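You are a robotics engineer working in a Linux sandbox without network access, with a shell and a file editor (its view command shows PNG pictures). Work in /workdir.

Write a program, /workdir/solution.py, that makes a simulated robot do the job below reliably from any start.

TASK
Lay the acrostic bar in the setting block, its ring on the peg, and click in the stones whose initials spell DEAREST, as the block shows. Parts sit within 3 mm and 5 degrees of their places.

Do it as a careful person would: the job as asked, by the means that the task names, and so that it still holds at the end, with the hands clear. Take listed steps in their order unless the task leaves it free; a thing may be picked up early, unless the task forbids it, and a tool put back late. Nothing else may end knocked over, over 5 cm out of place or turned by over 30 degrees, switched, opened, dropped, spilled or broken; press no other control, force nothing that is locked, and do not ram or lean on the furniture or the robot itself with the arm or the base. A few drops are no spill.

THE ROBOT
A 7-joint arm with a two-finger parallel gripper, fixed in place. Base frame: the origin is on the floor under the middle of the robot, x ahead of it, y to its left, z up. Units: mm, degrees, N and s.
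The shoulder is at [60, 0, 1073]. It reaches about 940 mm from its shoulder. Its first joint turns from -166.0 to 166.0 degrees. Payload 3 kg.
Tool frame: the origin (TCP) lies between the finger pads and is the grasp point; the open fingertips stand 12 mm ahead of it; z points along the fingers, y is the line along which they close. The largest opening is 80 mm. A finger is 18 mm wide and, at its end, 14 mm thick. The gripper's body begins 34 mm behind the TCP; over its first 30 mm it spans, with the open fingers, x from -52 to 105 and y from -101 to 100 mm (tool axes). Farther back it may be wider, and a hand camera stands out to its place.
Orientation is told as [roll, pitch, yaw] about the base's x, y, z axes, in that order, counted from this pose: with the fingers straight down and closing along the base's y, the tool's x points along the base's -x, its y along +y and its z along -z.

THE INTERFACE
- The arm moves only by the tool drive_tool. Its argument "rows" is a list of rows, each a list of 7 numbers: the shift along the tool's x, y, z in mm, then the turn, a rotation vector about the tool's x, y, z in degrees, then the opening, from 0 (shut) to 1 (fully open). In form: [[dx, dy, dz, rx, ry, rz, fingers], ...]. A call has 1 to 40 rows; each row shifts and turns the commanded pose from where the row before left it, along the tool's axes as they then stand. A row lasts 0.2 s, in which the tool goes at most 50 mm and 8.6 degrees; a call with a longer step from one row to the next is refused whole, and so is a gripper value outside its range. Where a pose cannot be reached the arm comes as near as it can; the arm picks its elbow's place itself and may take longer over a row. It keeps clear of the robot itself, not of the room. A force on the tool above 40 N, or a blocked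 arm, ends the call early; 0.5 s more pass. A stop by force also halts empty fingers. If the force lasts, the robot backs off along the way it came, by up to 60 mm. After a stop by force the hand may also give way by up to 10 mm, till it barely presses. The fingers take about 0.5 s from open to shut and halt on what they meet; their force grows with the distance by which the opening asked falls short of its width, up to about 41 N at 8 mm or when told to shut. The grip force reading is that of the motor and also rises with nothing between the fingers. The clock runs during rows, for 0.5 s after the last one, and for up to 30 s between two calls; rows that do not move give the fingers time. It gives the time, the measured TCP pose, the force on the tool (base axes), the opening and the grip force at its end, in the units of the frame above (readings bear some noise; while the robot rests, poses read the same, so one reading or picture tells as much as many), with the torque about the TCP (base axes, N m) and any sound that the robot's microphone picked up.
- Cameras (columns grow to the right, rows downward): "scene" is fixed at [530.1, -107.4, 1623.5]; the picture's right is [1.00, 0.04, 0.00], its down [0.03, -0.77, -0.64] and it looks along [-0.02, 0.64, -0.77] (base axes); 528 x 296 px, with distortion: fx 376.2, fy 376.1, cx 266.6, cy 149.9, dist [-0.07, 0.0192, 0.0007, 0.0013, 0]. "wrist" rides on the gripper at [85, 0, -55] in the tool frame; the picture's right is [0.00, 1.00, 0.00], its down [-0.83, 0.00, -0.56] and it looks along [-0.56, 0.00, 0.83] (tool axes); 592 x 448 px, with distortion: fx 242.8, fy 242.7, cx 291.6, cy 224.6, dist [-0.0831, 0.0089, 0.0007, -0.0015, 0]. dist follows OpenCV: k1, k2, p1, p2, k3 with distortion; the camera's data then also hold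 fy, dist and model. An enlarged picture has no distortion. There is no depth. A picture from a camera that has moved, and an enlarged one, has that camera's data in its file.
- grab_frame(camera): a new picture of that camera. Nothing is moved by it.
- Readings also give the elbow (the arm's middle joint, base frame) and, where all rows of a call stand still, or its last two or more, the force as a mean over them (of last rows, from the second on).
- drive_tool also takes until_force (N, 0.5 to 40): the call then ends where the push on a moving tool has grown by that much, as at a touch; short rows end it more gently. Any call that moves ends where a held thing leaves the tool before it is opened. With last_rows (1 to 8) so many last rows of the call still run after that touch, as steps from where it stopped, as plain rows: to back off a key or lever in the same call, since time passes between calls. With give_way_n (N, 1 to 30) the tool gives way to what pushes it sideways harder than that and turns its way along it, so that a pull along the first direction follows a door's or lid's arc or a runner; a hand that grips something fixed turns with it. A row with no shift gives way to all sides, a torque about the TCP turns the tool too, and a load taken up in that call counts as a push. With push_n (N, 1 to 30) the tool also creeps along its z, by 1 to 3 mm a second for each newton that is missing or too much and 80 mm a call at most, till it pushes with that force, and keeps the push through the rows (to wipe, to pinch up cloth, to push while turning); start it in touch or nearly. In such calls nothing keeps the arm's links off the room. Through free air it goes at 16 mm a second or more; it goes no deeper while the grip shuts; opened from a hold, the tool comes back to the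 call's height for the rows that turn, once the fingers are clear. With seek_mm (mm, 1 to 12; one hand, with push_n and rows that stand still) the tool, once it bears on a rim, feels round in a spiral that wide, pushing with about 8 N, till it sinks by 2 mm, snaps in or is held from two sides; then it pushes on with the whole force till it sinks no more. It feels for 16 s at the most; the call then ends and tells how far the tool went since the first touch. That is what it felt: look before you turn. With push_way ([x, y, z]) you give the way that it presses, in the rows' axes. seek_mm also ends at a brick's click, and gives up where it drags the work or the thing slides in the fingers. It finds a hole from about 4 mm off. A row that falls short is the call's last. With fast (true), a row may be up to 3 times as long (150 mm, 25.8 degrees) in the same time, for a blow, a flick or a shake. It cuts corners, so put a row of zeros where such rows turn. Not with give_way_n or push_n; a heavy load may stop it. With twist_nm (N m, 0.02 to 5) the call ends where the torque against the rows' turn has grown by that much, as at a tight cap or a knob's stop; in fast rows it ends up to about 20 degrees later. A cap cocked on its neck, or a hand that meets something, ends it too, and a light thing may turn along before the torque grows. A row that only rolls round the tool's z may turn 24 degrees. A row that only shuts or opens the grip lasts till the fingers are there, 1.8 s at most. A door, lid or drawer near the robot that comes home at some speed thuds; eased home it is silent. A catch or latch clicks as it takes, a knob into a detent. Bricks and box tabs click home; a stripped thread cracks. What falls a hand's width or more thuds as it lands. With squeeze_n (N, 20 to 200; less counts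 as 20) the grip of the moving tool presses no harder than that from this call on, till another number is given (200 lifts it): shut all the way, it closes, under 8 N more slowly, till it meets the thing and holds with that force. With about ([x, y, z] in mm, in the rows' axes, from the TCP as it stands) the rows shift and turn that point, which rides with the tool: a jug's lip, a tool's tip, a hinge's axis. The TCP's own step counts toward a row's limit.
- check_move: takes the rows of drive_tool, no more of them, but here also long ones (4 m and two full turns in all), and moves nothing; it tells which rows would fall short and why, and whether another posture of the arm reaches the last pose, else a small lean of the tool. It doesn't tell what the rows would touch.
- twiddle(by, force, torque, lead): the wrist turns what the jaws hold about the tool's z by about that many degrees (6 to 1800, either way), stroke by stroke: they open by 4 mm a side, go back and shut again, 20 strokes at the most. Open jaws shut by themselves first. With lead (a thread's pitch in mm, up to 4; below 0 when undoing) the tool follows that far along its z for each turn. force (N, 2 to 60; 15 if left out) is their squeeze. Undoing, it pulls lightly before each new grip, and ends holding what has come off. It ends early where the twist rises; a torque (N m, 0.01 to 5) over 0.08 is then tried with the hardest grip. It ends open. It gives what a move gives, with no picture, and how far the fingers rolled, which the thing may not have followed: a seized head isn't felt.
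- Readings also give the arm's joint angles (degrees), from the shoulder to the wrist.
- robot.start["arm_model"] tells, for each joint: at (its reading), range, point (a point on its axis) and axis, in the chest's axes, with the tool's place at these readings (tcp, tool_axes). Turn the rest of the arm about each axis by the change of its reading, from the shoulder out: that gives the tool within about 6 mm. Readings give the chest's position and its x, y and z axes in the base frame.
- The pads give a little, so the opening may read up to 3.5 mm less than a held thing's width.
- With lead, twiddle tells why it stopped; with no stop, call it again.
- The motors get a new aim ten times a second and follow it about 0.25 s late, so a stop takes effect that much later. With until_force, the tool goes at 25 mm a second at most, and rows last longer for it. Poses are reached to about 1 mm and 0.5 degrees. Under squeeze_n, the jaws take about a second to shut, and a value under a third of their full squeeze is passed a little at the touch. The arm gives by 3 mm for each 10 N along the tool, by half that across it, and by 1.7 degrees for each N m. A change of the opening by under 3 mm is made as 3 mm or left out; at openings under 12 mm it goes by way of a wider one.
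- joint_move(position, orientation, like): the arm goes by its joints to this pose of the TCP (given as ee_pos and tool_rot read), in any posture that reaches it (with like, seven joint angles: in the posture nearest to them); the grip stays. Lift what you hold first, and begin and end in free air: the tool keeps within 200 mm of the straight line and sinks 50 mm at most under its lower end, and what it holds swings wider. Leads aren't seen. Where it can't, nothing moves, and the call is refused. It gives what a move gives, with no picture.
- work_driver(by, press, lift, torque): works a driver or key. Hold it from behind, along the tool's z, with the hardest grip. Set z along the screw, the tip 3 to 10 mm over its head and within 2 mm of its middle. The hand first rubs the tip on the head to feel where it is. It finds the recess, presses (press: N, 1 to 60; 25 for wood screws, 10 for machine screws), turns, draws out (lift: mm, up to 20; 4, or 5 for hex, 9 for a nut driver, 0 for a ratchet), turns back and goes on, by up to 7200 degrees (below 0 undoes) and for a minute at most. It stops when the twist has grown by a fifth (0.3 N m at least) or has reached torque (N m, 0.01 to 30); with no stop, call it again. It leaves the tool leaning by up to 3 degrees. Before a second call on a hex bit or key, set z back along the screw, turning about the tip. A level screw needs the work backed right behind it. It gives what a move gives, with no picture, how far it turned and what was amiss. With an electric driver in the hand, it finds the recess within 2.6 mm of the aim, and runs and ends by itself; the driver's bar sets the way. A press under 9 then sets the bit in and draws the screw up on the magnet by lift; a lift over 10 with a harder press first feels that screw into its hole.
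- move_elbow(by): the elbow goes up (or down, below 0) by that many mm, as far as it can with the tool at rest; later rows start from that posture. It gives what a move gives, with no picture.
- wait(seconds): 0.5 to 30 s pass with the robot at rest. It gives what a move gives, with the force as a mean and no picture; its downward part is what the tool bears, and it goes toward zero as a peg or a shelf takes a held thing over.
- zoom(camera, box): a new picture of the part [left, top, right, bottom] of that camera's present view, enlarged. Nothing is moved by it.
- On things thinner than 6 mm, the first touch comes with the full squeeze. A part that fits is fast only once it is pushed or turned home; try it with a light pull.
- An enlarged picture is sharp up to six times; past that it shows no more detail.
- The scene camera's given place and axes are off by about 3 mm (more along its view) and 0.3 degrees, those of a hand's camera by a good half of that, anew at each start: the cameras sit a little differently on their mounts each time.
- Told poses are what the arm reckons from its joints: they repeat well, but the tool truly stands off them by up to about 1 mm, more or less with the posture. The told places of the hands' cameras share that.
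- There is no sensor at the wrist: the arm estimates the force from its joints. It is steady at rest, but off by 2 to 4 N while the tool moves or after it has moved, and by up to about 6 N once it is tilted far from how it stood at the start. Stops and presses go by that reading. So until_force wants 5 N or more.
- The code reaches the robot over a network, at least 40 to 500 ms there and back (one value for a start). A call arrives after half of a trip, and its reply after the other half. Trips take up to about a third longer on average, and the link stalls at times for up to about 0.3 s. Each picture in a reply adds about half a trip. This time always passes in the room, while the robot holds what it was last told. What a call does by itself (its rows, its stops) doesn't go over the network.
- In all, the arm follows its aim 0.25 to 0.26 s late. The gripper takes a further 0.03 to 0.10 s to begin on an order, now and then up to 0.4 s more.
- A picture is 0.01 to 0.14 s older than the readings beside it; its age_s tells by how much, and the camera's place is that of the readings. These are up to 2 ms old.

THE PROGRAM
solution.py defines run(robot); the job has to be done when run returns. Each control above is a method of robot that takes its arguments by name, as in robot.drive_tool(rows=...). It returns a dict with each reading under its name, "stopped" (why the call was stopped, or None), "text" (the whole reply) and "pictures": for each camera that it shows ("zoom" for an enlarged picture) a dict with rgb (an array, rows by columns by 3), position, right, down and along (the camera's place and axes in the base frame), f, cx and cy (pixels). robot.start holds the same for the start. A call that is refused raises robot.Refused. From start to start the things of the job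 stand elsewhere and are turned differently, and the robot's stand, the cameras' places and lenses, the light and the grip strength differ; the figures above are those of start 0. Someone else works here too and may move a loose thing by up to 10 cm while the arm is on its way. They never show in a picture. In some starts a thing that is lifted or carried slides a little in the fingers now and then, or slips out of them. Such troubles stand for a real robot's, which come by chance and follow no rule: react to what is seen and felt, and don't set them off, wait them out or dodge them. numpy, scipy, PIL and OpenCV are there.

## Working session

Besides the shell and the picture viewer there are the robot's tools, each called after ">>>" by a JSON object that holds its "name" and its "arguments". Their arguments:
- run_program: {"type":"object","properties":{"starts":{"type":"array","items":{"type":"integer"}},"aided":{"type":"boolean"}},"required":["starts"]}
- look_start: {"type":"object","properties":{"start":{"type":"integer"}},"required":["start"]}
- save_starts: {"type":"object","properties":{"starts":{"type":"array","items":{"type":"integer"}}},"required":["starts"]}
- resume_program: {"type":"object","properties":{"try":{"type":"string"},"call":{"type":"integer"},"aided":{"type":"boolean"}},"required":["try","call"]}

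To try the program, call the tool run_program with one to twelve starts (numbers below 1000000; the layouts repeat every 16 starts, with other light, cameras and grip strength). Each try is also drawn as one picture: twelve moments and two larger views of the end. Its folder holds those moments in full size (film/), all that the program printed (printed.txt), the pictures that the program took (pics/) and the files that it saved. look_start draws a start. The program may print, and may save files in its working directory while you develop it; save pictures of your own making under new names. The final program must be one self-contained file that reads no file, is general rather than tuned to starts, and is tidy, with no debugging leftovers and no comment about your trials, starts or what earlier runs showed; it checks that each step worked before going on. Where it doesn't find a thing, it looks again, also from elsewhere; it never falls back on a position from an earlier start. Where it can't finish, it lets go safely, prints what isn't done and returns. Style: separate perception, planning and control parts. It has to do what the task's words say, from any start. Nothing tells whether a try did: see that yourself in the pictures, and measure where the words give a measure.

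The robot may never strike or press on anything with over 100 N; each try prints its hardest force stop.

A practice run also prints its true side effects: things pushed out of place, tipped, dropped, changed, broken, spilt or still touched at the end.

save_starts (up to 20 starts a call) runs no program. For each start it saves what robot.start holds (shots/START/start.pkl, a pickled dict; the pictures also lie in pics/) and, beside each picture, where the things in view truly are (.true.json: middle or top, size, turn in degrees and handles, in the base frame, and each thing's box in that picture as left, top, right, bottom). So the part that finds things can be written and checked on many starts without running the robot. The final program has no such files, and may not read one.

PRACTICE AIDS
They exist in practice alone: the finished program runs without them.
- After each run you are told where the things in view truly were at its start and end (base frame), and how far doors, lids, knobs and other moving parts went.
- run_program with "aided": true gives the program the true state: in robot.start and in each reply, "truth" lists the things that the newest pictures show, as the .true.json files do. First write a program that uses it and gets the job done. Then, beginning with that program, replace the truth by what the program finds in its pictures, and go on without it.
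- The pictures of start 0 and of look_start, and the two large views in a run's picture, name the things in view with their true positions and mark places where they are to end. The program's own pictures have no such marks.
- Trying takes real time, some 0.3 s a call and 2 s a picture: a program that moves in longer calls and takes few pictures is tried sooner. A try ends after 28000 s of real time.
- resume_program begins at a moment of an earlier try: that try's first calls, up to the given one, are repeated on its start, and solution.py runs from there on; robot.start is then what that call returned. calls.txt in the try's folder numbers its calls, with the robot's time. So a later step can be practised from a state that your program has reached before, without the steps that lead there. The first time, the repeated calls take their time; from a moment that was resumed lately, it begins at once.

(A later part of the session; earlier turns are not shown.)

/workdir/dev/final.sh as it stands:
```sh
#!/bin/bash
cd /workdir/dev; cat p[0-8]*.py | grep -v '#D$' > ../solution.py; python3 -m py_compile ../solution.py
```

```bash
cd /workdir/dev; cat p2_view.py p3_block.py p4_things.py | grep -v '#D$'
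```

```text
# ======================================================================
# Perception: pictures and edge fitting
# ======================================================================

EDGE_STEP = 0.03    # a step of this share of the brightness counts as half an edge


class View:
    """One picture with the camera that took it."""

    def __init__(self, picture, mount=IDENTITY):
        self.rgb = np.ascontiguousarray(picture["rgb"], np.uint8)
        axes = np.stack([picture[k] for k in ("right", "down", "along")], 1).astype(float)
        self.told = Pose(np.array(picture["position"], float), axes)
        self.pose = self.told @ mount
        self.focal = np.array([picture["f"], picture.get("fy", picture["f"])], float)
        self.centre = np.array([picture["cx"], picture["cy"]], float)
        self.dist = np.array(picture.get("dist", np.zeros(5)), float)
        self.size = np.array(self.rgb.shape[1::-1])

    def project(self, points, pose=None):
        local = (pose or self.pose).local(points)
        flat = np.clip(local[..., :2] / np.maximum(local[..., 2:], 1e-3), -2.2, 2.2)
        if self.dist.any():
            k1, k2, p1, p2, k3 = self.dist
            x, y = flat[..., 0], flat[..., 1]
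            r = x * x + y * y
            gain = 1 + r * (k1 + r * (k2 + r * k3))
            flat = np.stack([x * gain + 2 * p1 * x * y + p2 * (r + 2 * x * x),
                             y * gain + 2 * p2 * x * y + p1 * (r + 2 * y * y)], -1)
        return flat * self.focal + self.centre

    def rays(self, pixels):
        flat = (np.asarray(pixels, float) - self.centre) / self.focal
        if self.dist.any():
            flat = cv2.undistortPoints(flat.reshape(-1, 1, 2), np.eye(3), self.dist).reshape(flat.shape)
        return unit(np.concatenate([flat, np.ones_like(flat[..., :1])], -1) @ self.pose.R.T)

    def at_height(self, pixels, z):
        rays = self.rays(pixels)
        return self.pose.p + rays * (z - self.pose.p[2]) / rays[..., 2:]

    def scale(self, points):
        """Pixels per mm at these points."""
        return self.focal[0] / np.maximum(self.pose.local(points)[..., 2], 1.0)

    def holds(self, pixels, margin=1.0):
        return ((pixels >= margin) & (pixels <= self.size - 1 - margin)).all(-1)

    def sample(self, pixels, image):
        return cv2.remap(image, pixels.astype(np.float32), None, cv2.INTER_LINEAR,
                         borderMode=cv2.BORDER_REPLICATE)

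    @cached_property
    def smooth(self):
        return cv2.GaussianBlur(self.rgb.astype(np.float32), (0, 0), 1.0)

    @cached_property
    def opponent(self):
        """Brightness and two colour differences, in which edges are sought."""
        return self.smooth @ np.float32([[1 / 3, 1, 0], [1 / 3, -1, 1], [1 / 3, 0, -1]])

    @cached_property
    def features(self):
        """Log brightness, redness and yellowness; the last two without the colour cast."""
        r, g, b = np.moveaxis(np.log(self.smooth + 10.0), -1, 0)
        features = np.stack([(r + g + b) / 3, r - g, g - b], -1)
        usual = np.median(features[::4, ::4, 1:].reshape(-1, 2), axis=0)
        features[..., 1:] -= 0.7 * np.clip(usual, -0.1, 0.2)
        return features

    @cached_property
    def gold(self):
        """Near 1 on gold, near 0 on wood, steel and paper."""
        redness, yellowness = self.features[..., 1], self.features[..., 2]
        return np.clip((yellowness - redness - 0.12) / 0.25, 0, 1) * (redness > -0.2)

    @cached_property
    def edge_maps(self):
        """For each of eight directions, how clearly a sharp edge faces that way."""
        fine, broad = self.opponent, cv2.GaussianBlur(self.opponent, (0, 0), 3.0)
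        gx, gy = (cv2.Sobel(fine - broad, cv2.CV_32F, *d) / 4 for d in ((1, 0), (0, 1)))
        along, across = (gx * gx - gy * gy).sum(2), 2 * (gx * gy).sum(2)
        energy = np.hypot(along, across) + 1e-6
        strength = energy / (energy + (EDGE_STEP * (broad[..., 0] + 25)) ** 2)
        return [strength * np.maximum((along * math.cos(a) + across * math.sin(a)) / energy, 0) ** 2
                for a in np.arange(8) * np.pi / 4]


def edge_pixels(view, points, tangents):
    """Where model edges fall in a picture, with their normals there."""
    pixels = view.project(points)
    along = unit(view.project(points + 0.1 * tangents) - pixels)
    return pixels, along[:, ::-1] * (1, -1)


def find_edges(view, points, tangents, reach):
    """Searches across model edges for the nearest sharp step in the picture.

    Returns the pixels found, the normals searched along, and each step's strength (0 to 1).
    """
    pixels, normals = edge_pixels(view, points, tangents)
    span = max(2.0, reach * float(np.median(view.scale(points))))
    steps = np.arange(-math.ceil(span) - 5, math.ceil(span) + 5.1, 0.5)
    lines = pixels[:, None] + steps[:, None] * normals[:, None]
    sideways = normals[:, None, ::-1] * (1.5, -1.5)
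    profile = sum(view.sample(lines + k * sideways, view.opponent) for k in (-1, 0, 1)) / 3
    fine = np.linalg.norm(profile[:, 12:-8] - profile[:, 8:-12], axis=2)
    broad = np.linalg.norm(profile[:, 20:] - profile[:, :-20], axis=2) / 5
    sharp = np.maximum(fine - broad, 0) / (profile[:, 10:-10, 0] + 25)
    steps = steps[10:-10]
    merit = np.sqrt(sharp) * np.exp(-0.5 * (steps / span) ** 2)
    merit[:, 1:-1] *= (fine[:, 1:-1] >= fine[:, 2:]) & (fine[:, 1:-1] >= fine[:, :-2])
    rows, best = np.arange(len(points)), 1 + merit[:, 1:-1].argmax(1)
    before, peak, after = (fine[rows, best + k] for k in (-1, 0, 1))
    offset = steps[best] + np.clip(0.25 * (after - before) / (2 * peak - before - after + 1e-6), -0.5, 0.5)
    strength = sharp[rows, best] ** 2 * (merit[rows, best] > 0)
    strength = strength / (strength + EDGE_STEP ** 2) * view.holds(pixels, 4)
    return pixels + offset[:, None] * normals, normals, strength


def slide_to_edges(view, edges_from, poses, span, gold_from=None):
    """Slides each guessed pose level, by up to span, to where its edges fit best.

    gold_from(eye) may give model points that should look golden.
    Returns (score, pose) pairs, the best first.
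    """
    scale = float(view.scale(poses[0].p))
    stride = max(1, round(0.35 * scale))
    reach = stride * math.ceil(span * scale / stride)
    slack = np.ones((2 * stride - 1, 2 * stride - 1), np.uint8)
    maps = [cv2.GaussianBlur(cv2.dilate(m, slack), (0, 0), 0.7 * stride) for m in view.edge_maps]
    maps = [np.pad(m, reach) for m in maps + [view.gold]]

    def summed(pixels, layers):
        total = np.zeros((2 * reach // stride + 1,) * 2, np.float32)
        shown = view.holds(pixels)
        for (u, v), layer in zip(np.rint(pixels[shown]).astype(int), layers[shown]):
            total += maps[layer][v:v + 2 * reach + 1:stride, u:u + 2 * reach + 1:stride]
        return total / max(len(pixels), 1)

    results = []
    for pose in poses:
        eye = pose.local(view.pose.p)
        points, tangents = edges_from(eye)
        pixels, normals = edge_pixels(view, pose(points), tangents @ pose.R.T)
        score = summed(pixels, np.rint(np.arctan2(normals[:, 1], normals[:, 0]) * 8 / np.pi).astype(int) % 8)
        if gold_from:
            pixels = view.project(pose(gold_from(eye)))
            score += 0.3 * summed(pixels, np.full(len(pixels), 8))
        v, u = np.unravel_index(score.argmax(), score.shape)
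        middle = view.project(pose.p) + stride * np.array([u, v]) - reach
        results.append((float(score.max()), Pose(view.at_height(middle, pose.p[2]), pose.R)))
    return sorted(results, key=lambda result: -result[0])


def fit_edges(views, edges_from, pose, prior=None, reaches=(1.5, 1.0, 0.6, 0.4, 0.4)):
    """Moves a model till its edges lie on those in the pictures.

    edges_from(eye) gives the model's edges as seen from eye; prior(pose) gives further
    residuals in mm. Returns the pose and the share of the edges that the pictures bear out.
    """
    support = 0.0
    for reach in reaches:
        matches = []
        for view in views:
            points, tangents = edges_from(pose.local(view.pose.p))
            placed = pose(points)
            matches.append((view, points, view.scale(placed), view.holds(view.project(placed), 4),
                            *find_edges(view, placed, tangents @ pose.R.T, reach)))

        def misfit(trial):
            return np.concatenate([((view.project(trial(points)) - found) * normals).sum(1) / scale
                                   for view, points, scale, _, found, normals, _ in matches]
                                  + [prior(trial) if prior else []])

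        strength = np.concatenate([m[-1] for m in matches])
        error = misfit(pose)
        slope = np.stack([(misfit(pose.nudged(d)) - error) / 0.01 for d in 0.01 * np.eye(6)], 1)
        step, weight, count = np.zeros(6), np.ones(len(error)), len(strength)
        for _ in range(6):
            left = (error + slope @ step)[:count]
            weight[:count] = strength / (1 + (left / (0.4 * reach)) ** 2) ** 2
            normal = slope.T @ (slope * weight[:, None]) + np.diag([0.02] * 3 + [0.002] * 3)
            step = -np.linalg.solve(normal, slope.T @ (error * weight))
        pose = pose.nudged(step)
        shown = sum(m[3].sum() for m in matches)
        support = float((strength * np.exp(-(left / 0.3) ** 2)).sum() / max(shown, 0.3 * count))
    return pose, support


# ======================================================================
# Perception: colours, the setting block, the hand camera's mount
# ======================================================================

# Direction of each colour in the plane of redness and yellowness.
HUES = {"ruby": -8.0, "coral": 30.0, "topaz": 78.0, "emerald": 155.0, "sapphire": -112.0, "amethyst": -56.0}


def hue_and_chroma(features):
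    redness, yellowness = features[..., 1], features[..., 2]
    return np.degrees(np.arctan2(yellowness, redness)), np.hypot(redness, yellowness)


def blobs(mask, least_area):
    """Centres and areas of the connected parts of a mask."""
    _, _, stats, centres = cv2.connectedComponentsWithStats(mask.astype(np.uint8))
    keep = stats[1:, cv2.CC_STAT_AREA] >= least_area
    return centres[1:][keep], stats[1:, cv2.CC_STAT_AREA][keep]


def find_legend(view):
    """The block's pose from the row of coloured dots on its legend, or None."""
    hue, chroma = hue_and_chroma(view.features)
    below = view.pose.p[2] - 1.0
    spots = {}
    for name in set(WORD[1:]):
        centres, _ = blobs((chroma > 0.4) & (abs(wrap(hue - HUES[name])) < 24), 6)
        if not len(centres):
            return None
        centres = centres[view.rays(centres)[:, 2] < -0.2]
        spots[name] = view.at_height(centres, below)[:, :2] - view.pose.p[:2]
    if min(map(len, spots.values())) == 0:
        return None
    best, least = None, 1.5
    for first, second in itertools.permutations(spots["emerald"], 2):
        depth = 3 * PITCH / np.linalg.norm(second - first)
        if not 60 < depth < 1500:
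            continue
        row = []
        for i, name in enumerate(WORD[1:]):
            gaps = np.linalg.norm(spots[name] - (first + (second - first) * i / 3), axis=1)
            row.append(spots[name][gaps.argmin()])
        row = np.array(row)
        slope, middle = np.polyfit(ROW[1:, 0], row, 1)
        depth = 1 / np.linalg.norm(slope)
        error = np.linalg.norm(row - middle - ROW[1:, :1] * slope, axis=1).max() * depth
        if error < least:
            least, best = error, level_pose(view.pose.p + depth * np.append(middle, -1), bearing(slope))
    return best


def stays_level(weight):
    return lambda pose: weight * pose.axis[:2]


def turned_like(known):
    """A prior that keeps a fit's z axis and, more loosely, its height."""
    return lambda pose: np.append(200 * (pose.axis - known.axis), 0.5 * (pose.p[2] - known.p[2]))


def placed_like(known):
    """A prior that lets a fit shift a little, mostly level."""
    return lambda pose: np.append(200 * (pose.R - known.R).ravel(), (1.0, 1.0, 3.0) * (pose.p - known.p))


def sight_legend(view):
    """Pixels of the legend's dots in a close view, to a fraction of a pixel, or None."""
    block = find_legend(view)
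    if block is None:
        return None
    block, support = fit_edges([view], legend_edges, block, stays_level(30.0), (1.0, 0.6, 0.4, 0.4))
    return (block, view.project(block(ROW[1:]))) if support > 0.5 else None


def calibrate(sightings):
    """The hand camera's true mount and the block's pose, from sightings of the legend.

    Returns them with the remaining misfit in mm.
    """
    _, guess, _ = sightings[0]

    def unpack(x):
        return IDENTITY.nudged(x[:6]), level_pose(guess.p + x[6:9], guess.yaw + x[9])

    def misfit(x):
        mount, block = unpack(x)
        dots = block(ROW[1:])
        errors = [(view.project(dots, view.told @ mount) - pixels) / view.scale(dots)[:, None]
                  for view, _, pixels in sightings]
        return np.concatenate([np.ravel(errors), 0.15 * x[:3], 1.5 * x[3:6]])

    fit = least_squares(misfit, np.zeros(10), loss="soft_l1", f_scale=0.5)
    return *unpack(fit.x), float(np.sqrt(np.mean(fit.fun[:-6] ** 2)))


# ======================================================================
# Perception: the bar, the stand and the stones
# ======================================================================

def inside(pose, half, points, margin=0.0):
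    """Which points lie over a rectangle."""
    return (abs(pose.local(points)[..., :2]) <= np.add(half, margin)).all(-1)


def top_view(views, layer_of, middle, z, ignore=()):
    """Lays the pictures onto a level plane, in cells of 2 mm.

    Returns the mean of layer_of(view) and the cells' places; ignore holds rectangles to blank.
    """
    steps = np.arange(-500.0, 500.0, 2.0)
    x, y = np.meshgrid(middle[0] + steps, middle[1] + steps)
    cells = np.stack([x, y, np.full_like(x, z)], -1)
    total, count = np.zeros(x.shape, np.float32), np.zeros(x.shape, np.float32)
    for view in views:
        pixels = view.project(cells)
        shown = view.holds(pixels)
        total += shown * view.sample(pixels, layer_of(view))
        count += shown
    for pose, half in ignore:
        total[inside(pose, half, cells, 6.0)] = 0
    return total / np.maximum(count, 1), cells


def best_match(layer, cells, patterns, radius, yaws):
    """Where and at which yaw all of patterns(x, y) agree best with a top view: (agreement, pose)."""
    steps = np.arange(-radius, radius + 1, 2.0)
    offsets = np.stack(np.meshgrid(steps, steps), -1)
    best = (-np.inf, None)
    for yaw in yaws:
        kernels = np.float32(patterns(*np.moveaxis(offsets @ turn("z", yaw)[:2, :2], -1, 0)))
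        scores = [cv2.filter2D(layer, -1, kernel, borderType=cv2.BORDER_CONSTANT) for kernel in kernels]
        score = np.prod(np.maximum(scores, 0), axis=0) ** (1 / len(scores))
        if score.max() > best[0]:
            best = float(score.max()), level_pose(cells.reshape(-1, 3)[score.argmax()], yaw)
    return best


def contrast(light, dark):
    return light / light.sum() - dark / dark.sum()


def spot_bar(views, block):
    """The rough middle and direction of the golden bar, or None."""
    def patterns(x, y):
        return [contrast((abs(x) < 92) & (abs(y) < 12),
                         (abs(x) < 112) & (abs(y) < 24) & ((abs(x) > 98) | (abs(y) > 14)))]

    layer, cells = top_view(views, lambda view: view.gold, block.p, block.p[2] - 2)
    score, pose = best_match(layer, cells, patterns, 116, np.arange(0, 180, 3.0))
    return pose if score > 0.25 else None


def find_bar(view, rough, heights, filled):
    """The bar's pose in a close view, given its rough middle and direction: (pose, support)."""
    def edges(eye):
        return bar_edges(eye, filled)

    guesses = [level_pose((*rough.p[:2], z), rough.yaw + flip + swing).nudged((9.0, 0, 0, 0, pitch, 0))
               for z in heights for flip in (0, 180) for swing in (-3, -1.5, 0, 1.5, 3) for pitch in (-6, 0, 6)]
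    slid = slide_to_edges(view, edges, guesses, 16.0)
    return max((fit_edges([view], edges, pose, stays_level(8.0), (2.5, 1.5, 1.0, 0.6, 0.4, 0.4))
                for _, pose in slid[:5]), key=lambda fit: fit[1])


def refit_bar(view, bar, filled, prior=None):
    """The bar's pose in a view, starting from nearly the right one: (pose, support)."""
    return fit_edges([view], lambda eye: bar_edges(eye, filled), bar, prior, (2.0, 1.5, 1.0, 0.6, 0.4, 0.4))


def find_held_bar(view, tool, expected, filled):
    """The pose, in the tool's frame, of the bar between the fingers: (pose, support)."""
    def between_pads(pose):
        return 100 * (tool.R.T @ pose.R)[1, ::2]

    guesses = [tool @ Pose(np.array([x, 0.0, 0.0]), turn("y", swing)) @ expected
               for x in (0, -3, 3, -6, 6) for swing in (0, -3, 3, -6, 6, -10, 10, -15, 15)]
    slid = slide_to_edges(view, lambda eye: bar_edges(eye, filled), guesses, 2.0)
    pose, support = max((refit_bar(view, guess, filled, between_pads) for _, guess in slid[:4]),
                        key=lambda fit: fit[1])
    return tool.inverse() @ pose, support


def lies_in_bed(bar, block):
    """Whether the bar lies flat between the block's guides with its ring on the peg."""
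    ends = np.array([RING, (BAR_HALF[0], 0.0, 0.0)])
    off = block.local(bar(ends)) - BAR_ON_BLOCK(ends)
    return bool((abs(off) < (2.4, 2.4, 2.9)).all()) and angle_between(bar.axis, block.axis) < 4.5


def find_rest(view, known):
    """The pose of the bar's rest, which may have been knocked from its known one: (pose, support)."""
    guesses = [known.nudged((0, 0, 0, 0, 0, swing)) for swing in range(-30, 31, 2)]
    slid = slide_to_edges(view, rest_edges, guesses, 40.0)
    rest, support = max((fit_edges([view], rest_edges, guess, turned_like(known)) for _, guess in slid[:3]),
                        key=lambda fit: fit[1])
    return level_pose((*rest.p[:2], known.p[2]), rest.yaw), support


def find_stand(views, block, bar):
    """The pose of the dark stone stand with its light name strip, or None."""
    def patterns(x, y):
        along = abs(x) < STAND_HALF[0]
        strip = along & (y > STAND_STRIP[0]) & (y < STAND_STRIP[1])
        wood = along & (y > STAND_STRIP[1] + 1) & (y < STAND_HALF[1])
        behind = along & (y > STAND_HALF[1] + 6) & (y < STAND_HALF[1] + 20)
        ends = (abs(x) > STAND_HALF[0] + 2) & (abs(x) < STAND_HALF[0] + 14) & (abs(y) < STAND_HALF[1])
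        return [contrast(light, wood) for light in (strip, behind, ends)]

    def brightness(view):
        return np.clip(view.features[..., 0] - np.median(view.features[..., 0]), -0.5, 0.2)

    z = block.p[2] - BLOCK_HEIGHT + STAND_HEIGHT
    known = [(block.nudged((*BLOCK_MIDDLE, 0, 0, 0, 0)), BLOCK_HALF), (bar, (105.0, 12.0))]
    layer, cells = top_view(views, brightness, block.p, z, known)
    score, pose = best_match(layer, cells, patterns, 182, np.arange(0, 360, 2.0))
    pose, support = fit_edges(views, stand_edges, pose, lambda p: np.append(200 * p.axis[:2], 10 * (p.p[2] - z)),
                              (4.0, 3.0, 2.0, 1.5, 1.0))
    return level_pose(pose.p, pose.yaw) if score > 0.12 and support > 0.15 else None


def gem_by_colour(features):
    """The kind of gem with these colours, or None if they are not vivid."""
    hue, chroma = hue_and_chroma(np.median(features, axis=0))
    return min(HUES, key=lambda name: abs(wrap(hue - HUES[name]))) if chroma > 0.35 else None


def spot_stones(view, z, golden, painted):
    """Golden or vivid patches of a stone's size: a list of (place, likely kind or None).

    golden and painted hold the corners of known things whose gold or colours mean nothing.
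    """
    def outside(things):
        mask = np.ones(view.gold.shape, np.uint8)
        for corners in things:
            cv2.fillConvexPoly(mask, cv2.convexHull(np.rint(view.project(corners)).astype(np.int32)), 0)
        return mask > 0

    hue, chroma = hue_and_chroma(view.features)
    gem = (chroma > 0.45) & ((abs(wrap(hue - 60)) > 50) | ((chroma > 0.8) & (hue < 45))) & outside(painted)
    mask = gem | ((view.gold > 0.35) & outside(golden) & outside(painted))
    gap = round(4 * float(view.scale(view.at_height(view.size / 2, z))))
    joined_up = cv2.morphologyEx(mask.astype(np.uint8), cv2.MORPH_CLOSE, np.ones((gap, gap), np.uint8))
    count, labels = cv2.connectedComponents(joined_up)
    found = []
    for label in range(1, count):
        part = (labels == label) & mask
        if part.sum() < 12:
            continue
        middle, sides, _ = cv2.minAreaRect(cv2.findNonZero(part.astype(np.uint8)))
        if not view.holds(np.array(middle), 0.6 * max(sides)) or view.rays(middle)[2] > -0.3:
            continue
        place = view.at_height(middle, z)
        scale = view.scale(place)
        if 8 * scale < max(sides) < 40 * scale and part.sum() > 12 * scale ** 2:
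            coloured = (part & gem).sum() > 25 * scale ** 2
            found.append((place, gem_by_colour(view.features[part & gem]) if coloured else None))
    return found


def stone_at(p, lean, toward):
    return Pose(np.array(p, float), turn("z", toward) @ turn("y", lean))


def metal_look(view, pose):
    """From 0 to 1: how much the cup of a stone at this pose looks like gold, and not like topaz."""
    points = stone_metal(pose.local(view.pose.p))
    if not len(points):
        return 0.0
    pixels = view.project(pose(points))[None]
    topaz = np.clip((view.sample(pixels, view.features)[..., 2] - 0.85) / 0.25, 0, 1)
    return min(1.0, view.sample(pixels, view.gold).mean() / 0.4) * (1.0 - float(topaz.mean()))


def gem_kind(view, pose):
    """The kind of the stone at this pose, or None if too little of its gem shows."""
    points = stone_gem(pose.local(view.pose.p))
    if len(points) < 20:
        return None
    colours = view.sample(view.project(pose(points))[None], view.features)[0]
    shade = np.median(colours[:, 0]) - np.median(view.features[..., 0])
    return gem_by_colour(colours) or ("diamond" if shade > -0.5 else "jet")


def fit_stone(view, guesses, prior, span):
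    """The best of the guessed stone poses, refined: (pose, merit from 0 to 1)."""
    slid = [guess for _, guess in slide_to_edges(view, stone_edges, guesses, span, stone_metal)]
    best_by_lean = {round(guess.lean / 30): guess for guess in reversed(slid[4:])}
    fits = [fit_edges([view], stone_edges, guess, prior) for guess in slid[:4] + list(best_by_lean.values())]
    return max(((pose, support * (0.5 + 0.5 * metal_look(view, pose))) for pose, support in fits),
               key=lambda fit: fit[1])


def find_stone(view, place, grounds, span):
    """The pose of the stone that lies near place on a top at one of these heights: (pose, merit)."""
    def on(ground):
        middle = view.at_height(view.project(place), ground + 8.5)
        guesses = [stone_at((*middle[:2], ground + resting_height(lean)), lean, toward)
                   for lean in RESTING_LEANS for toward in (range(0, 360, 20) if 0 < lean < 180 else (0,))]
        return fit_stone(view, guesses, lambda p: [0.7 * (p.p[2] - ground - resting_height(p.lean))], span)

    return max(map(on, grounds), key=lambda fit: fit[1])


def find_held_stone(view, tool, expected):
    """The pose, in the tool's frame, of the stone between the fingers: (pose, merit)."""
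    def between_pads(pose):
        held = tool.inverse() @ pose
        return np.append((0.4, 2.0, 0.4) * (held.p - expected.p), 60 * held.axis[1])

    guesses = [tool @ Pose(expected.p, turn("y", swing) @ expected.R) for swing in range(-60, 61, 10)]
    unmoved = fit_stone(view, [tool @ expected], between_pads, 1.5)
    moved = fit_stone(view, guesses, between_pads, 7.0)
    pose, merit = moved if moved[1] > unmoved[1] + 0.05 else unmoved
    return tool.inverse() @ pose, merit


def find_set_stone(view, seat):
    """The pose of the stone that should stand at seat: (pose, merit)."""
    return fit_stone(view, [level_pose(seat, 0)], lambda p: 0.5 * (p.p - seat), 2.0)
```

```bash
cd /workdir/dev; sed -i 's/def misfit(trial)/def misfit(moved)/; s/view.project(trial(points))/view.project(moved(points))/; s/\[prior(trial) if prior/[prior(moved) if prior/' p2_view.py; ./final.sh; grep -n 'trial' ../solution.py; grep -n 'moved' ../solution.py | head; cp ../solution.py ../tmp/final_v2.py; md5sum ../solution.py; tail -12 ../solution.py
```

```text
430:        def misfit(moved):
431:            return np.concatenate([((view.project(moved(points)) - found) * normals).sum(1) / scale
433:                                  + [prior(moved) if prior else []])
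760:    unmoved = fit_stone(view, [tool @ expected], between_pads, 1.5)
761:    moved = fit_stone(view, guesses, between_pads, 7.0)
762:    pose, merit = moved if moved[1] > unmoved[1] + 0.05 else unmoved
1574:            raise Setback("the bar has moved")
e0e40ab1615fe2cf3b14dfccca2d73ca  ../solution.py
    def withdraw(self):
        """Takes the empty hand back to where it began. Returns whether it is clear of the work."""
        return self.bench is None or self.persist(lambda: self.travel(self.home),
                                                  lambda: np.linalg.norm(self.arm.pose.p - self.home.p) < 30, 3)


def run(robot):
    job = Job(robot)
    undone = job.work()
    if not job.withdraw():
        undone.append("the hand is not back at its start")
    print("Not done: " + "; ".join(undone) + "." if undone else "The bar is laid and spells DEAREST.")
```

>>> {"name": "run_program", "arguments": {"starts": [320,321,322,323,324,325,326,327,328,329,330,331]}}

```text
start 320: the program ran to its end; ended at 316 s after 181 calls; force stops 0; side effects: none; picture: runs/036_start320/film.png
truly, at the start (base frame, mm): acrostic bar middle [558.0, 490.0, 774.0], turned -44.0 degrees; sapphire stone middle [366.0, 633.0, 769.0], turned 108.0 degrees; emerald stone middle [483.0, 613.0, 769.0], turned 119.0 degrees; ruby stone middle [694.0, 380.0, 769.0], turned 138.0 degrees; topaz stone middle [406.0, 702.0, 769.0], turned 84.0 degrees; diamond stone middle [719.0, 296.0, 769.0], turned 155.0 degrees; emerald stone middle [759.0, 426.0, 769.0], turned 170.0 degrees; amethyst stone middle [781.0, 346.0, 769.0], turned 49.0 degrees
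truly, at the end (base frame, mm): acrostic bar middle [624.0, 559.0, 781.0], turned -45.0 degrees; sapphire stone middle [664.0, 520.0, 788.0], turned 88.0 degrees; emerald stone middle [647.0, 537.0, 788.0], turned 101.0 degrees; ruby stone middle [631.0, 553.0, 788.0], turned 150.0 degrees; topaz stone middle [680.0, 504.0, 788.0], turned 66.0 degrees; diamond stone middle [582.0, 601.0, 788.0], turned -162.0 degrees; emerald stone middle [598.0, 585.0, 788.0], turned 150.0 degrees; amethyst stone middle [615.0, 569.0, 788.0], turned 51.0 degrees
truly, parts that move: punch drawer slides from 0 (shut) to 135 (open) mm: 0 at the start, 0 to 0 on the way, 0 at the end; punch lever turns from -18 (shut) to 8 (open) degrees: -18 at the start, -18 to -18 on the way, -18 at the end; punch ram slides from -18 (shut) to 8 (open) mm: -17.6 at the start, -17.6 to -17.6 on the way, -17.6 at the end
The bar is laid and spells DEAREST.

start 321: the program ran to its end; ended at 426 s after 254 calls; force stops 0; side effects: none; picture: runs/036_start321/film.png
truly, at the start (base frame, mm): acrostic bar middle [555.0, 511.0, 774.0], turned -46.0 degrees; sapphire stone middle [471.0, 443.0, 769.0], turned 79.0 degrees; emerald stone middle [673.0, 413.0, 769.0], turned 2.0 degrees; ruby stone middle [485.0, 709.0, 769.0], turned -152.0 degrees; topaz stone middle [756.0, 421.0, 769.0], turned -109.0 degrees; diamond stone middle [678.0, 278.0, 769.0], turned -109.0 degrees; emerald stone middle [699.0, 336.0, 769.0], turned -106.0 degrees; amethyst stone middle [552.0, 347.0, 769.0], turned -12.0 degrees
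truly, at the end (base frame, mm): acrostic bar middle [625.0, 559.0, 781.0], turned -45.0 degrees; sapphire stone middle [665.0, 520.0, 788.0], turned 21.0 degrees; emerald stone middle [648.0, 536.0, 788.0], turned -132.0 degrees; ruby stone middle [632.0, 552.0, 788.0], turned 144.0 degrees; topaz stone middle [681.0, 503.0, 788.0], turned -138.0 degrees; diamond stone middle [583.0, 601.0, 788.0], turned -69.0 degrees; emerald stone middle [599.0, 585.0, 788.0], turned -91.0 degrees; amethyst stone middle [616.0, 568.0, 788.0], turned 3.0 degrees
truly, parts that move: punch drawer slides from 0 (shut) to 135 (open) mm: 0 at the start, 0 to 0 on the way, 0 at the end; punch lever turns from -18 (shut) to 8 (open) degrees: -18 at the start, -18 to -18 on the way, -18 at the end; punch ram slides from -18 (shut) to 8 (open) mm: -17.6 at the start, -17.6 to -17.6 on the way, -17.6 at the end
Setback: the stone is not where it was
The bar is laid and spells DEAREST.

start 322: the program ran to its end; ended at 380 s after 185 calls; force stops 0; side effects: none; picture: runs/036_start322/film.png
truly, at the start (base frame, mm): acrostic bar middle [621.0, 433.0, 774.0], turned -51.0 degrees; sapphire stone middle [464.0, 605.0, 769.0], turned -29.0 degrees; emerald stone middle [521.0, 646.0, 769.0], turned -108.0 degrees; ruby stone middle [669.0, 238.0, 769.0], turned 141.0 degrees; topaz stone middle [494.0, 536.0, 769.0], turned -59.0 degrees; diamond stone middle [516.0, 598.0, 769.0], turned -70.0 degrees; emerald stone middle [762.0, 335.0, 769.0], turned -50.0 degrees; amethyst stone middle [723.0, 300.0, 769.0], turned -124.0 degrees
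truly, at the end (base frame, mm): acrostic bar middle [660.0, 524.0, 781.0], turned -45.0 degrees; sapphire stone middle [699.0, 485.0, 788.0], turned -44.0 degrees; emerald stone middle [683.0, 501.0, 788.0], turned -124.0 degrees; ruby stone middle [667.0, 518.0, 788.0], turned 164.0 degrees; topaz stone middle [716.0, 469.0, 788.0], turned -88.0 degrees; diamond stone middle [618.0, 566.0, 788.0], turned -36.0 degrees; emerald stone middle [634.0, 550.0, 788.0], turned -36.0 degrees; amethyst stone middle [651.0, 534.0, 788.0], turned -101.0 degrees
truly, parts that move: punch drawer slides from 0 (shut) to 135 (open) mm: 0 at the start, 0 to 0 on the way, 0 at the end; punch lever turns from -18 (shut) to 8 (open) degrees: -18 at the start, -18 to -18 on the way, -18 at the end; punch ram slides from -18 (shut) to 8 (open) mm: -17.6 at the start, -17.6 to -17.6 on the way, -17.6 at the end
The bar is laid and spells DEAREST.

start 323: the program ran to its end; ended at 357 s after 206 calls; force stops 0; side effects: none; picture: runs/036_start323/film.png
truly, at the start (base frame, mm): acrostic bar middle [631.0, 476.0, 774.0], turned -44.0 degrees; sapphire stone middle [451.0, 632.0, 769.0], turned 165.0 degrees; emerald stone middle [533.0, 634.0, 769.0], turned 24.0 degrees; ruby stone middle [543.0, 431.0, 769.0], turned -69.0 degrees; topaz stone middle [522.0, 582.0, 769.0], turned 177.0 degrees; diamond stone middle [419.0, 577.0, 769.0], turned -50.0 degrees; emerald stone middle [730.0, 402.0, 769.0], turned -170.0 degrees; amethyst stone middle [819.0, 329.0, 769.0], turned -169.0 degrees; jet stone middle [516.0, 528.0, 774.0], turned -45.0 degrees; stone stand middle [589.0, 448.0, 765.0], turned -45.0 degrees
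truly, at the end (base frame, mm): acrostic bar middle [695.0, 560.0, 781.0], turned -45.0 degrees; sapphire stone middle [734.0, 521.0, 788.0], turned 158.0 degrees; emerald stone middle [718.0, 537.0, 788.0], turned 23.0 degrees; ruby stone middle [702.0, 553.0, 788.0], turned -91.0 degrees; topaz stone middle [751.0, 505.0, 788.0], turned 156.0 degrees; diamond stone middle [653.0, 602.0, 788.0], turned -39.0 degrees; emerald stone middle [669.0, 586.0, 788.0], turned -152.0 degrees; amethyst stone middle [686.0, 569.0, 788.0], turned -160.0 degrees; jet stone middle [516.0, 528.0, 774.0], turned -45.0 degrees; stone stand middle [589.0, 448.0, 765.0], turned -45.0 degrees
truly, parts that move: punch drawer slides from 0 (shut) to 135 (open) mm: 0 at the start, 0 to 0 on the way, 0 at the end; punch lever turns from -18 (shut) to 8 (open) degrees: -18 at the start, -18 to -18 on the way, -18 at the end; punch ram slides from -18 (shut) to 8 (open) mm: -17.6 at the start, -17.6 to -17.6 on the way, -17.6 at the end
Setback: stopped in row 13: the held thing left the tool; the commanded pose is now the measured one
The bar is laid and spells DEAREST.

start 324: the program ran to its end; ended at 516 s after 240 calls; force stops 0; side effects: none; picture: runs/036_start324/film.png
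truly, at the start (base frame, mm): acrostic bar middle [377.0, 536.0, 774.0], turned -44.0 degrees; sapphire stone middle [281.0, 647.0, 769.0], turned 17.0 degrees; emerald stone middle [475.0, 424.0, 769.0], turned -69.0 degrees; ruby stone middle [521.0, 412.0, 769.0], turned 52.0 degrees; topaz stone middle [495.0, 298.0, 769.0], turned 20.0 degrees; diamond stone middle [240.0, 691.0, 769.0], turned 71.0 degrees; emerald stone middle [581.0, 355.0, 769.0], turned 73.0 degrees; amethyst stone middle [534.0, 333.0, 769.0], turned -168.0 degrees; coral stone middle [431.0, 400.0, 774.0], turned -45.0 degrees; stone stand middle [377.0, 448.0, 765.0], turned -45.0 degrees; bar rest middle [384.0, 530.0, 765.0], turned -44.0 degrees; setting block middle [477.0, 548.0, 773.0], turned -45.0 degrees; jet stone middle [304.0, 528.0, 774.0], turned -45.0 degrees
truly, at the end (base frame, mm): acrostic bar middle [483.0, 560.0, 781.0], turned -45.0 degrees; sapphire stone middle [522.0, 521.0, 788.0], turned -19.0 degrees; emerald stone middle [506.0, 537.0, 788.0], turned -85.0 degrees; ruby stone middle [490.0, 553.0, 788.0], turned 48.0 degrees; topaz stone middle [539.0, 505.0, 788.0], turned 24.0 degrees; diamond stone middle [441.0, 602.0, 788.0], turned 40.0 degrees; emerald stone middle [457.0, 586.0, 788.0], turned 76.0 degrees; amethyst stone middle [473.0, 569.0, 788.0], turned 159.0 degrees; coral stone middle [431.0, 400.0, 774.0], turned -45.0 degrees; stone stand middle [377.0, 448.0, 765.0], turned -45.0 degrees; bar rest middle [384.0, 530.0, 765.0], turned -44.0 degrees; setting block middle [477.0, 548.0, 773.0], turned -45.0 degrees; jet stone middle [304.0, 528.0, 774.0], turned -45.0 degrees
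truly, parts that move: punch drawer slides from 0 (shut) to 135 (open) mm: 0 at the start, 0 to 0 on the way, 0 at the end
Setback: stopped in row 6: the held thing left the tool; the commanded pose is now the measured one
Setback: stopped in row 15: the held thing left the tool; the commanded pose is now the measured one
Setback: stopped in row 10: the held thing left the tool; the commanded pose is now the measured one
The bar is laid and spells DEAREST.

start 325: the program ran to its end; ended at 413 s after 199 calls; force stops 0; side effects: none; picture: runs/036_start325/film.png
truly, at the start (base frame, mm): acrostic bar middle [540.0, 388.0, 774.0], turned -44.0 degrees; sapphire stone middle [453.0, 496.0, 769.0], turned -42.0 degrees; emerald stone middle [711.0, 324.0, 769.0], turned -110.0 degrees; ruby stone middle [728.0, 250.0, 769.0], turned 146.0 degrees; topaz stone middle [389.0, 561.0, 769.0], turned 6.0 degrees; diamond stone middle [303.0, 544.0, 769.0], turned -79.0 degrees; emerald stone middle [683.0, 169.0, 769.0], turned -6.0 degrees; amethyst stone middle [614.0, 273.0, 769.0], turned 37.0 degrees; coral stone middle [537.0, 294.0, 774.0], turned -45.0 degrees; stone stand middle [483.0, 342.0, 765.0], turned -45.0 degrees; jet stone middle [410.0, 421.0, 774.0], turned -45.0 degrees; bar rest middle [547.0, 381.0, 765.0], turned -44.0 degrees
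truly, at the end (base frame, mm): acrostic bar middle [590.0, 453.0, 781.0], turned -45.0 degrees; sapphire stone middle [629.0, 414.0, 788.0], turned -65.0 degrees; emerald stone middle [612.0, 431.0, 788.0], turned -114.0 degrees; ruby stone middle [596.0, 447.0, 788.0], turned 156.0 degrees; topaz stone middle [645.0, 398.0, 788.0], turned -30.0 degrees; diamond stone middle [547.0, 495.0, 788.0], turned -110.0 degrees; emerald stone middle [564.0, 479.0, 788.0], turned 7.0 degrees; amethyst stone middle [580.0, 463.0, 788.0], turned -21.0 degrees; coral stone middle [537.0, 294.0, 774.0], turned -45.0 degrees; stone stand middle [483.0, 342.0, 765.0], turned -45.0 degrees; jet stone middle [410.0, 421.0, 774.0], turned -45.0 degrees; bar rest middle [547.0, 381.0, 765.0], turned -44.0 degrees
truly, parts that move: punch drawer slides from 0 (shut) to 135 (open) mm: 0 at the start, 0 to 0 on the way, 0 at the end; punch lever turns from -18 (shut) to 8 (open) degrees: -18 at the start, -18 to -18 on the way, -18 at the end; punch ram slides from -18 (shut) to 8 (open) mm: -17.6 at the start, -17.6 to -17.6 on the way, -17.6 at the end
The bar is laid and spells DEAREST.

start 326: the program ran to its end; ended at 370 s after 199 calls; force stops 0; side effects: none; picture: runs/036_start326/film.png
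truly, at the start (base frame, mm): acrostic bar middle [603.0, 434.0, 774.0], turned -43.0 degrees; sapphire stone middle [562.0, 570.0, 769.0], turned 104.0 degrees; emerald stone middle [606.0, 321.0, 768.0], turned 7.0 degrees; ruby stone middle [526.0, 533.0, 769.0], turned -48.0 degrees; topaz stone middle [561.0, 655.0, 769.0], turned -166.0 degrees; diamond stone middle [834.0, 314.0, 769.0], turned 129.0 degrees; emerald stone middle [706.0, 360.0, 769.0], turned -103.0 degrees; amethyst stone middle [749.0, 230.0, 769.0], turned 20.0 degrees; jet stone middle [516.0, 457.0, 774.0], turned -45.0 degrees; stone stand middle [589.0, 377.0, 765.0], turned -45.0 degrees; coral stone middle [643.0, 330.0, 774.0], turned -45.0 degrees; bar rest middle [610.0, 428.0, 765.0], turned -43.0 degrees; setting block middle [689.0, 477.0, 773.0], turned -45.0 degrees
truly, at the end (base frame, mm): acrostic bar middle [695.0, 489.0, 781.0], turned -45.0 degrees; sapphire stone middle [735.0, 450.0, 788.0], turned 96.0 degrees; emerald stone middle [669.0, 515.0, 788.0], turned 119.0 degrees; ruby stone middle [702.0, 482.0, 788.0], turned -52.0 degrees; topaz stone middle [751.0, 434.0, 788.0], turned 156.0 degrees; diamond stone middle [653.0, 531.0, 788.0], turned 102.0 degrees; emerald stone middle [718.0, 466.0, 788.0], turned -81.0 degrees; amethyst stone middle [686.0, 498.0, 788.0], turned 42.0 degrees; jet stone middle [516.0, 457.0, 774.0], turned -45.0 degrees; stone stand middle [589.0, 377.0, 765.0], turned -45.0 degrees; coral stone middle [643.0, 330.0, 774.0], turned -45.0 degrees; bar rest middle [610.0, 428.0, 765.0], turned -43.0 degrees; setting block middle [690.0, 477.0, 773.0], turned -45.0 degrees
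truly, parts that move: punch drawer slides from 0 (shut) to 135 (open) mm: 0 at the start, 0 to 0 on the way, 0 at the end; punch lever turns from -18 (shut) to 8 (open) degrees: -18 at the start, -18 to -18 on the way, -18 at the end; punch ram slides from -18 (shut) to 8 (open) mm: -17.6 at the start, -17.6 to -17.6 on the way, -17.6 at the end
The bar is laid and spells DEAREST.

start 327: the program ran to its end; ended at 552 s after 283 calls; force stops 0; side effects: none; picture: runs/036_start327/film.png
truly, at the start (base frame, mm): acrostic bar middle [570.0, 573.0, 774.0], turned -47.0 degrees; sapphire stone middle [391.0, 733.0, 769.0], turned 19.0 degrees; emerald stone middle [696.0, 450.0, 769.0], turned -50.0 degrees; ruby stone middle [828.0, 441.0, 769.0], turned -159.0 degrees; topaz stone middle [721.0, 370.0, 769.0], turned 21.0 degrees; diamond stone middle [425.0, 553.0, 769.0], turned 58.0 degrees; emerald stone middle [721.0, 516.0, 769.0], turned -60.0 degrees; amethyst stone middle [520.0, 751.0, 769.0], turned -47.0 degrees; coral stone middle [579.0, 476.0, 774.0], turned -44.0 degrees; stone stand middle [524.0, 522.0, 765.0], turned -44.0 degrees; jet stone middle [450.0, 601.0, 774.0], turned -44.0 degrees; bar rest middle [576.0, 566.0, 765.0], turned -47.0 degrees
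truly, at the end (base frame, mm): acrostic bar middle [625.0, 630.0, 781.0], turned -45.0 degrees; sapphire stone middle [664.0, 591.0, 788.0], turned -2.0 degrees; emerald stone middle [647.0, 608.0, 788.0], turned 114.0 degrees; ruby stone middle [631.0, 624.0, 788.0], turned 158.0 degrees; topaz stone middle [680.0, 575.0, 788.0], turned 42.0 degrees; diamond stone middle [582.0, 672.0, 788.0], turned -44.0 degrees; emerald stone middle [598.0, 656.0, 788.0], turned -78.0 degrees; amethyst stone middle [615.0, 640.0, 788.0], turned -110.0 degrees; coral stone middle [579.0, 476.0, 774.0], turned -44.0 degrees; stone stand middle [524.0, 522.0, 765.0], turned -44.0 degrees; jet stone middle [450.0, 601.0, 774.0], turned -44.0 degrees; bar rest middle [575.0, 565.0, 765.0], turned -48.0 degrees
truly, parts that move: punch drawer slides from 0 (shut) to 135 (open) mm: 0 at the start, 0 to 0 on the way, 0 at the end
Setback: the stone is not where it was
The bar is laid and spells DEAREST.

start 328: the program ran to its end; ended at 357 s after 198 calls; force stops 0; side effects: none; picture: runs/036_start328/film.png
truly, at the start (base frame, mm): acrostic bar middle [496.0, 579.0, 774.0], turned -46.0 degrees; sapphire stone middle [280.0, 711.0, 769.0], turned 139.0 degrees; emerald stone middle [267.0, 663.0, 769.0], turned -43.0 degrees; ruby stone middle [680.0, 448.0, 769.0], turned 95.0 degrees; topaz stone middle [609.0, 447.0, 769.0], turned -175.0 degrees; diamond stone middle [400.0, 739.0, 769.0], turned 127.0 degrees; emerald stone middle [424.0, 469.0, 769.0], turned -5.0 degrees; amethyst stone middle [340.0, 715.0, 769.0], turned -166.0 degrees; jet stone middle [375.0, 598.0, 774.0], turned -45.0 degrees
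truly, at the end (base frame, mm): acrostic bar middle [554.0, 630.0, 781.0], turned -45.0 degrees; sapphire stone middle [593.0, 591.0, 788.0], turned 117.0 degrees; emerald stone middle [528.0, 656.0, 788.0], turned -62.0 degrees; ruby stone middle [561.0, 624.0, 788.0], turned 104.0 degrees; topaz stone middle [610.0, 575.0, 788.0], turned 37.0 degrees; diamond stone middle [512.0, 672.0, 788.0], turned 102.0 degrees; emerald stone middle [577.0, 607.0, 788.0], turned -4.0 degrees; amethyst stone middle [544.0, 640.0, 788.0], turned -166.0 degrees; jet stone middle [375.0, 598.0, 774.0], turned -45.0 degrees
truly, parts that move: punch drawer slides from 0 (shut) to 135 (open) mm: 0 at the start, 0 to 0 on the way, 0 at the end; punch lever turns from -18 (shut) to 8 (open) degrees: -18 at the start, -18 to -18 on the way, -18 at the end; punch ram slides from -18 (shut) to 8 (open) mm: -17.6 at the start, -17.6 to -17.6 on the way, -17.6 at the end
Setback: stopped in row 7: the held thing left the tool; the commanded pose is now the measured one
The bar is laid and spells DEAREST.

start 329: the program ran to its end; ended at 506 s after 240 calls; force stops 0; side effects: none; picture: runs/036_start329/film.png
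truly, at the start (base frame, mm): acrostic bar middle [550.0, 505.0, 774.0], turned -37.0 degrees; sapphire stone middle [462.0, 593.0, 769.0], turned 160.0 degrees; emerald stone middle [391.0, 651.0, 769.0], turned 57.0 degrees; ruby stone middle [570.0, 346.0, 769.0], turned -133.0 degrees; topaz stone middle [730.0, 436.0, 769.0], turned 81.0 degrees; diamond stone middle [762.0, 412.0, 769.0], turned 177.0 degrees; emerald stone middle [705.0, 284.0, 769.0], turned 149.0 degrees; amethyst stone middle [669.0, 368.0, 769.0], turned -120.0 degrees
truly, at the end (base frame, mm): acrostic bar middle [625.0, 559.0, 781.0], turned -45.0 degrees; sapphire stone middle [664.0, 520.0, 788.0], turned 48.0 degrees; emerald stone middle [648.0, 536.0, 788.0], turned 38.0 degrees; ruby stone middle [632.0, 553.0, 788.0], turned 164.0 degrees; topaz stone middle [681.0, 504.0, 788.0], turned 83.0 degrees; diamond stone middle [583.0, 601.0, 788.0], turned 156.0 degrees; emerald stone middle [599.0, 585.0, 788.0], turned 175.0 degrees; amethyst stone middle [616.0, 569.0, 788.0], turned -114.0 degrees
truly, parts that move: punch drawer slides from 0 (shut) to 135 (open) mm: 0 at the start, 0 to 0 on the way, 0 at the end; punch lever turns from -18 (shut) to 8 (open) degrees: -18 at the start, -18 to -18 on the way, -18 at the end; punch ram slides from -18 (shut) to 8 (open) mm: -17.6 at the start, -17.6 to -17.6 on the way, -17.6 at the end
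The bar is laid and spells DEAREST.

start 330: the program ran to its end; ended at 485 s after 243 calls; force stops 0; side effects: none; picture: runs/036_start330/film.png
truly, at the start (base frame, mm): acrostic bar middle [525.0, 381.0, 774.0], turned -46.0 degrees; sapphire stone middle [673.0, 239.0, 769.0], turned 25.0 degrees; emerald stone middle [577.0, 235.0, 769.0], turned 154.0 degrees; ruby stone middle [391.0, 555.0, 769.0], turned 61.0 degrees; topaz stone middle [419.0, 615.0, 769.0], turned -144.0 degrees; diamond stone middle [390.0, 372.0, 769.0], turned -164.0 degrees; emerald stone middle [623.0, 263.0, 769.0], turned 23.0 degrees; amethyst stone middle [541.0, 218.0, 769.0], turned -140.0 degrees; coral stone middle [502.0, 330.0, 774.0], turned -45.0 degrees; bar rest middle [531.0, 374.0, 765.0], turned -46.0 degrees; stone stand middle [448.0, 377.0, 765.0], turned -45.0 degrees; setting block middle [548.0, 477.0, 773.0], turned -45.0 degrees; jet stone middle [375.0, 457.0, 774.0], turned -45.0 degrees; navy backing disc middle [744.0, 475.0, 760.0], turned -45.0 degrees; ochre-inked charm middle [646.0, 571.0, 764.0], turned -7.0 degrees
truly, at the end (base frame, mm): acrostic bar middle [554.0, 489.0, 781.0], turned -45.0 degrees; sapphire stone middle [593.0, 450.0, 788.0], turned 34.0 degrees; emerald stone middle [528.0, 515.0, 788.0], turned 146.0 degrees; ruby stone middle [560.0, 482.0, 788.0], turned 158.0 degrees; topaz stone middle [609.0, 433.0, 788.0], turned -175.0 degrees; diamond stone middle [512.0, 531.0, 788.0], turned 153.0 degrees; emerald stone middle [577.0, 466.0, 788.0], turned 26.0 degrees; amethyst stone middle [544.0, 498.0, 788.0], turned -140.0 degrees; coral stone middle [502.0, 330.0, 774.0], turned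 -45.0 degrees; bar rest middle [531.0, 374.0, 765.0], turned -46.0 degrees; stone stand middle [448.0, 377.0, 765.0], turned -45.0 degrees; setting block middle [548.0, 477.0, 773.0], turned -45.0 degrees; jet stone middle [375.0, 457.0, 774.0], turned -45.0 degrees; navy backing disc middle [744.0, 475.0, 760.0], turned -45.0 degrees; ochre-inked charm middle [646.0, 571.0, 764.0], turned -7.0 degrees
truly, parts that move: punch drawer slides from 0 (shut) to 135 (open) mm: 0 at the start, 0 to 0 on the way, 0 at the end; punch lever turns from -18 (shut) to 8 (open) degrees: -18 at the start, -18 to -18 on the way, -18 at the end; punch ram slides from -18 (shut) to 8 (open) mm: -17.6 at the start, -17.6 to -17.6 on the way, -17.6 at the end
Setback: stopped in row 13: the held thing left the tool; the commanded pose is now the measured one
The bar is laid and spells DEAREST.

start 331: the program ran to its end; ended at 355 s after 199 calls; force stops 0; side effects: none; picture: runs/036_start331/film.png
truly, at the start (base frame, mm): acrostic bar middle [586.0, 466.0, 774.0], turned -51.0 degrees; sapphire stone middle [571.0, 354.0, 769.0], turned 98.0 degrees; emerald stone middle [740.0, 386.0, 769.0], turned 118.0 degrees; ruby stone middle [531.0, 592.0, 769.0], turned -53.0 degrees; topaz stone middle [567.0, 631.0, 769.0], turned -45.0 degrees; diamond stone middle [737.0, 272.0, 769.0], turned -133.0 degrees; emerald stone middle [470.0, 652.0, 769.0], turned -4.0 degrees; amethyst stone middle [501.0, 410.0, 769.0], turned -128.0 degrees
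truly, at the end (base frame, mm): acrostic bar middle [660.0, 524.0, 781.0], turned -45.0 degrees; sapphire stone middle [699.0, 485.0, 788.0], turned 27.0 degrees; emerald stone middle [634.0, 550.0, 788.0], turned 130.0 degrees; ruby stone middle [667.0, 518.0, 788.0], turned -60.0 degrees; topaz stone middle [716.0, 469.0, 788.0], turned -73.0 degrees; diamond stone middle [618.0, 567.0, 788.0], turned -100.0 degrees; emerald stone middle [683.0, 502.0, 788.0], turned -24.0 degrees; amethyst stone middle [651.0, 534.0, 788.0], turned 174.0 degrees
truly, parts that move: punch drawer slides from 0 (shut) to 135 (open) mm: 0 at the start, 0 to 0 on the way, 0 at the end; punch lever turns from -18 (shut) to 8 (open) degrees: -18 at the start, -18 to -18 on the way, -18 at the end; punch ram slides from -18 (shut) to 8 (open) mm: -17.6 at the start, -17.6 to -17.6 on the way, -17.6 at the end
The bar is laid and spells DEAREST.
```

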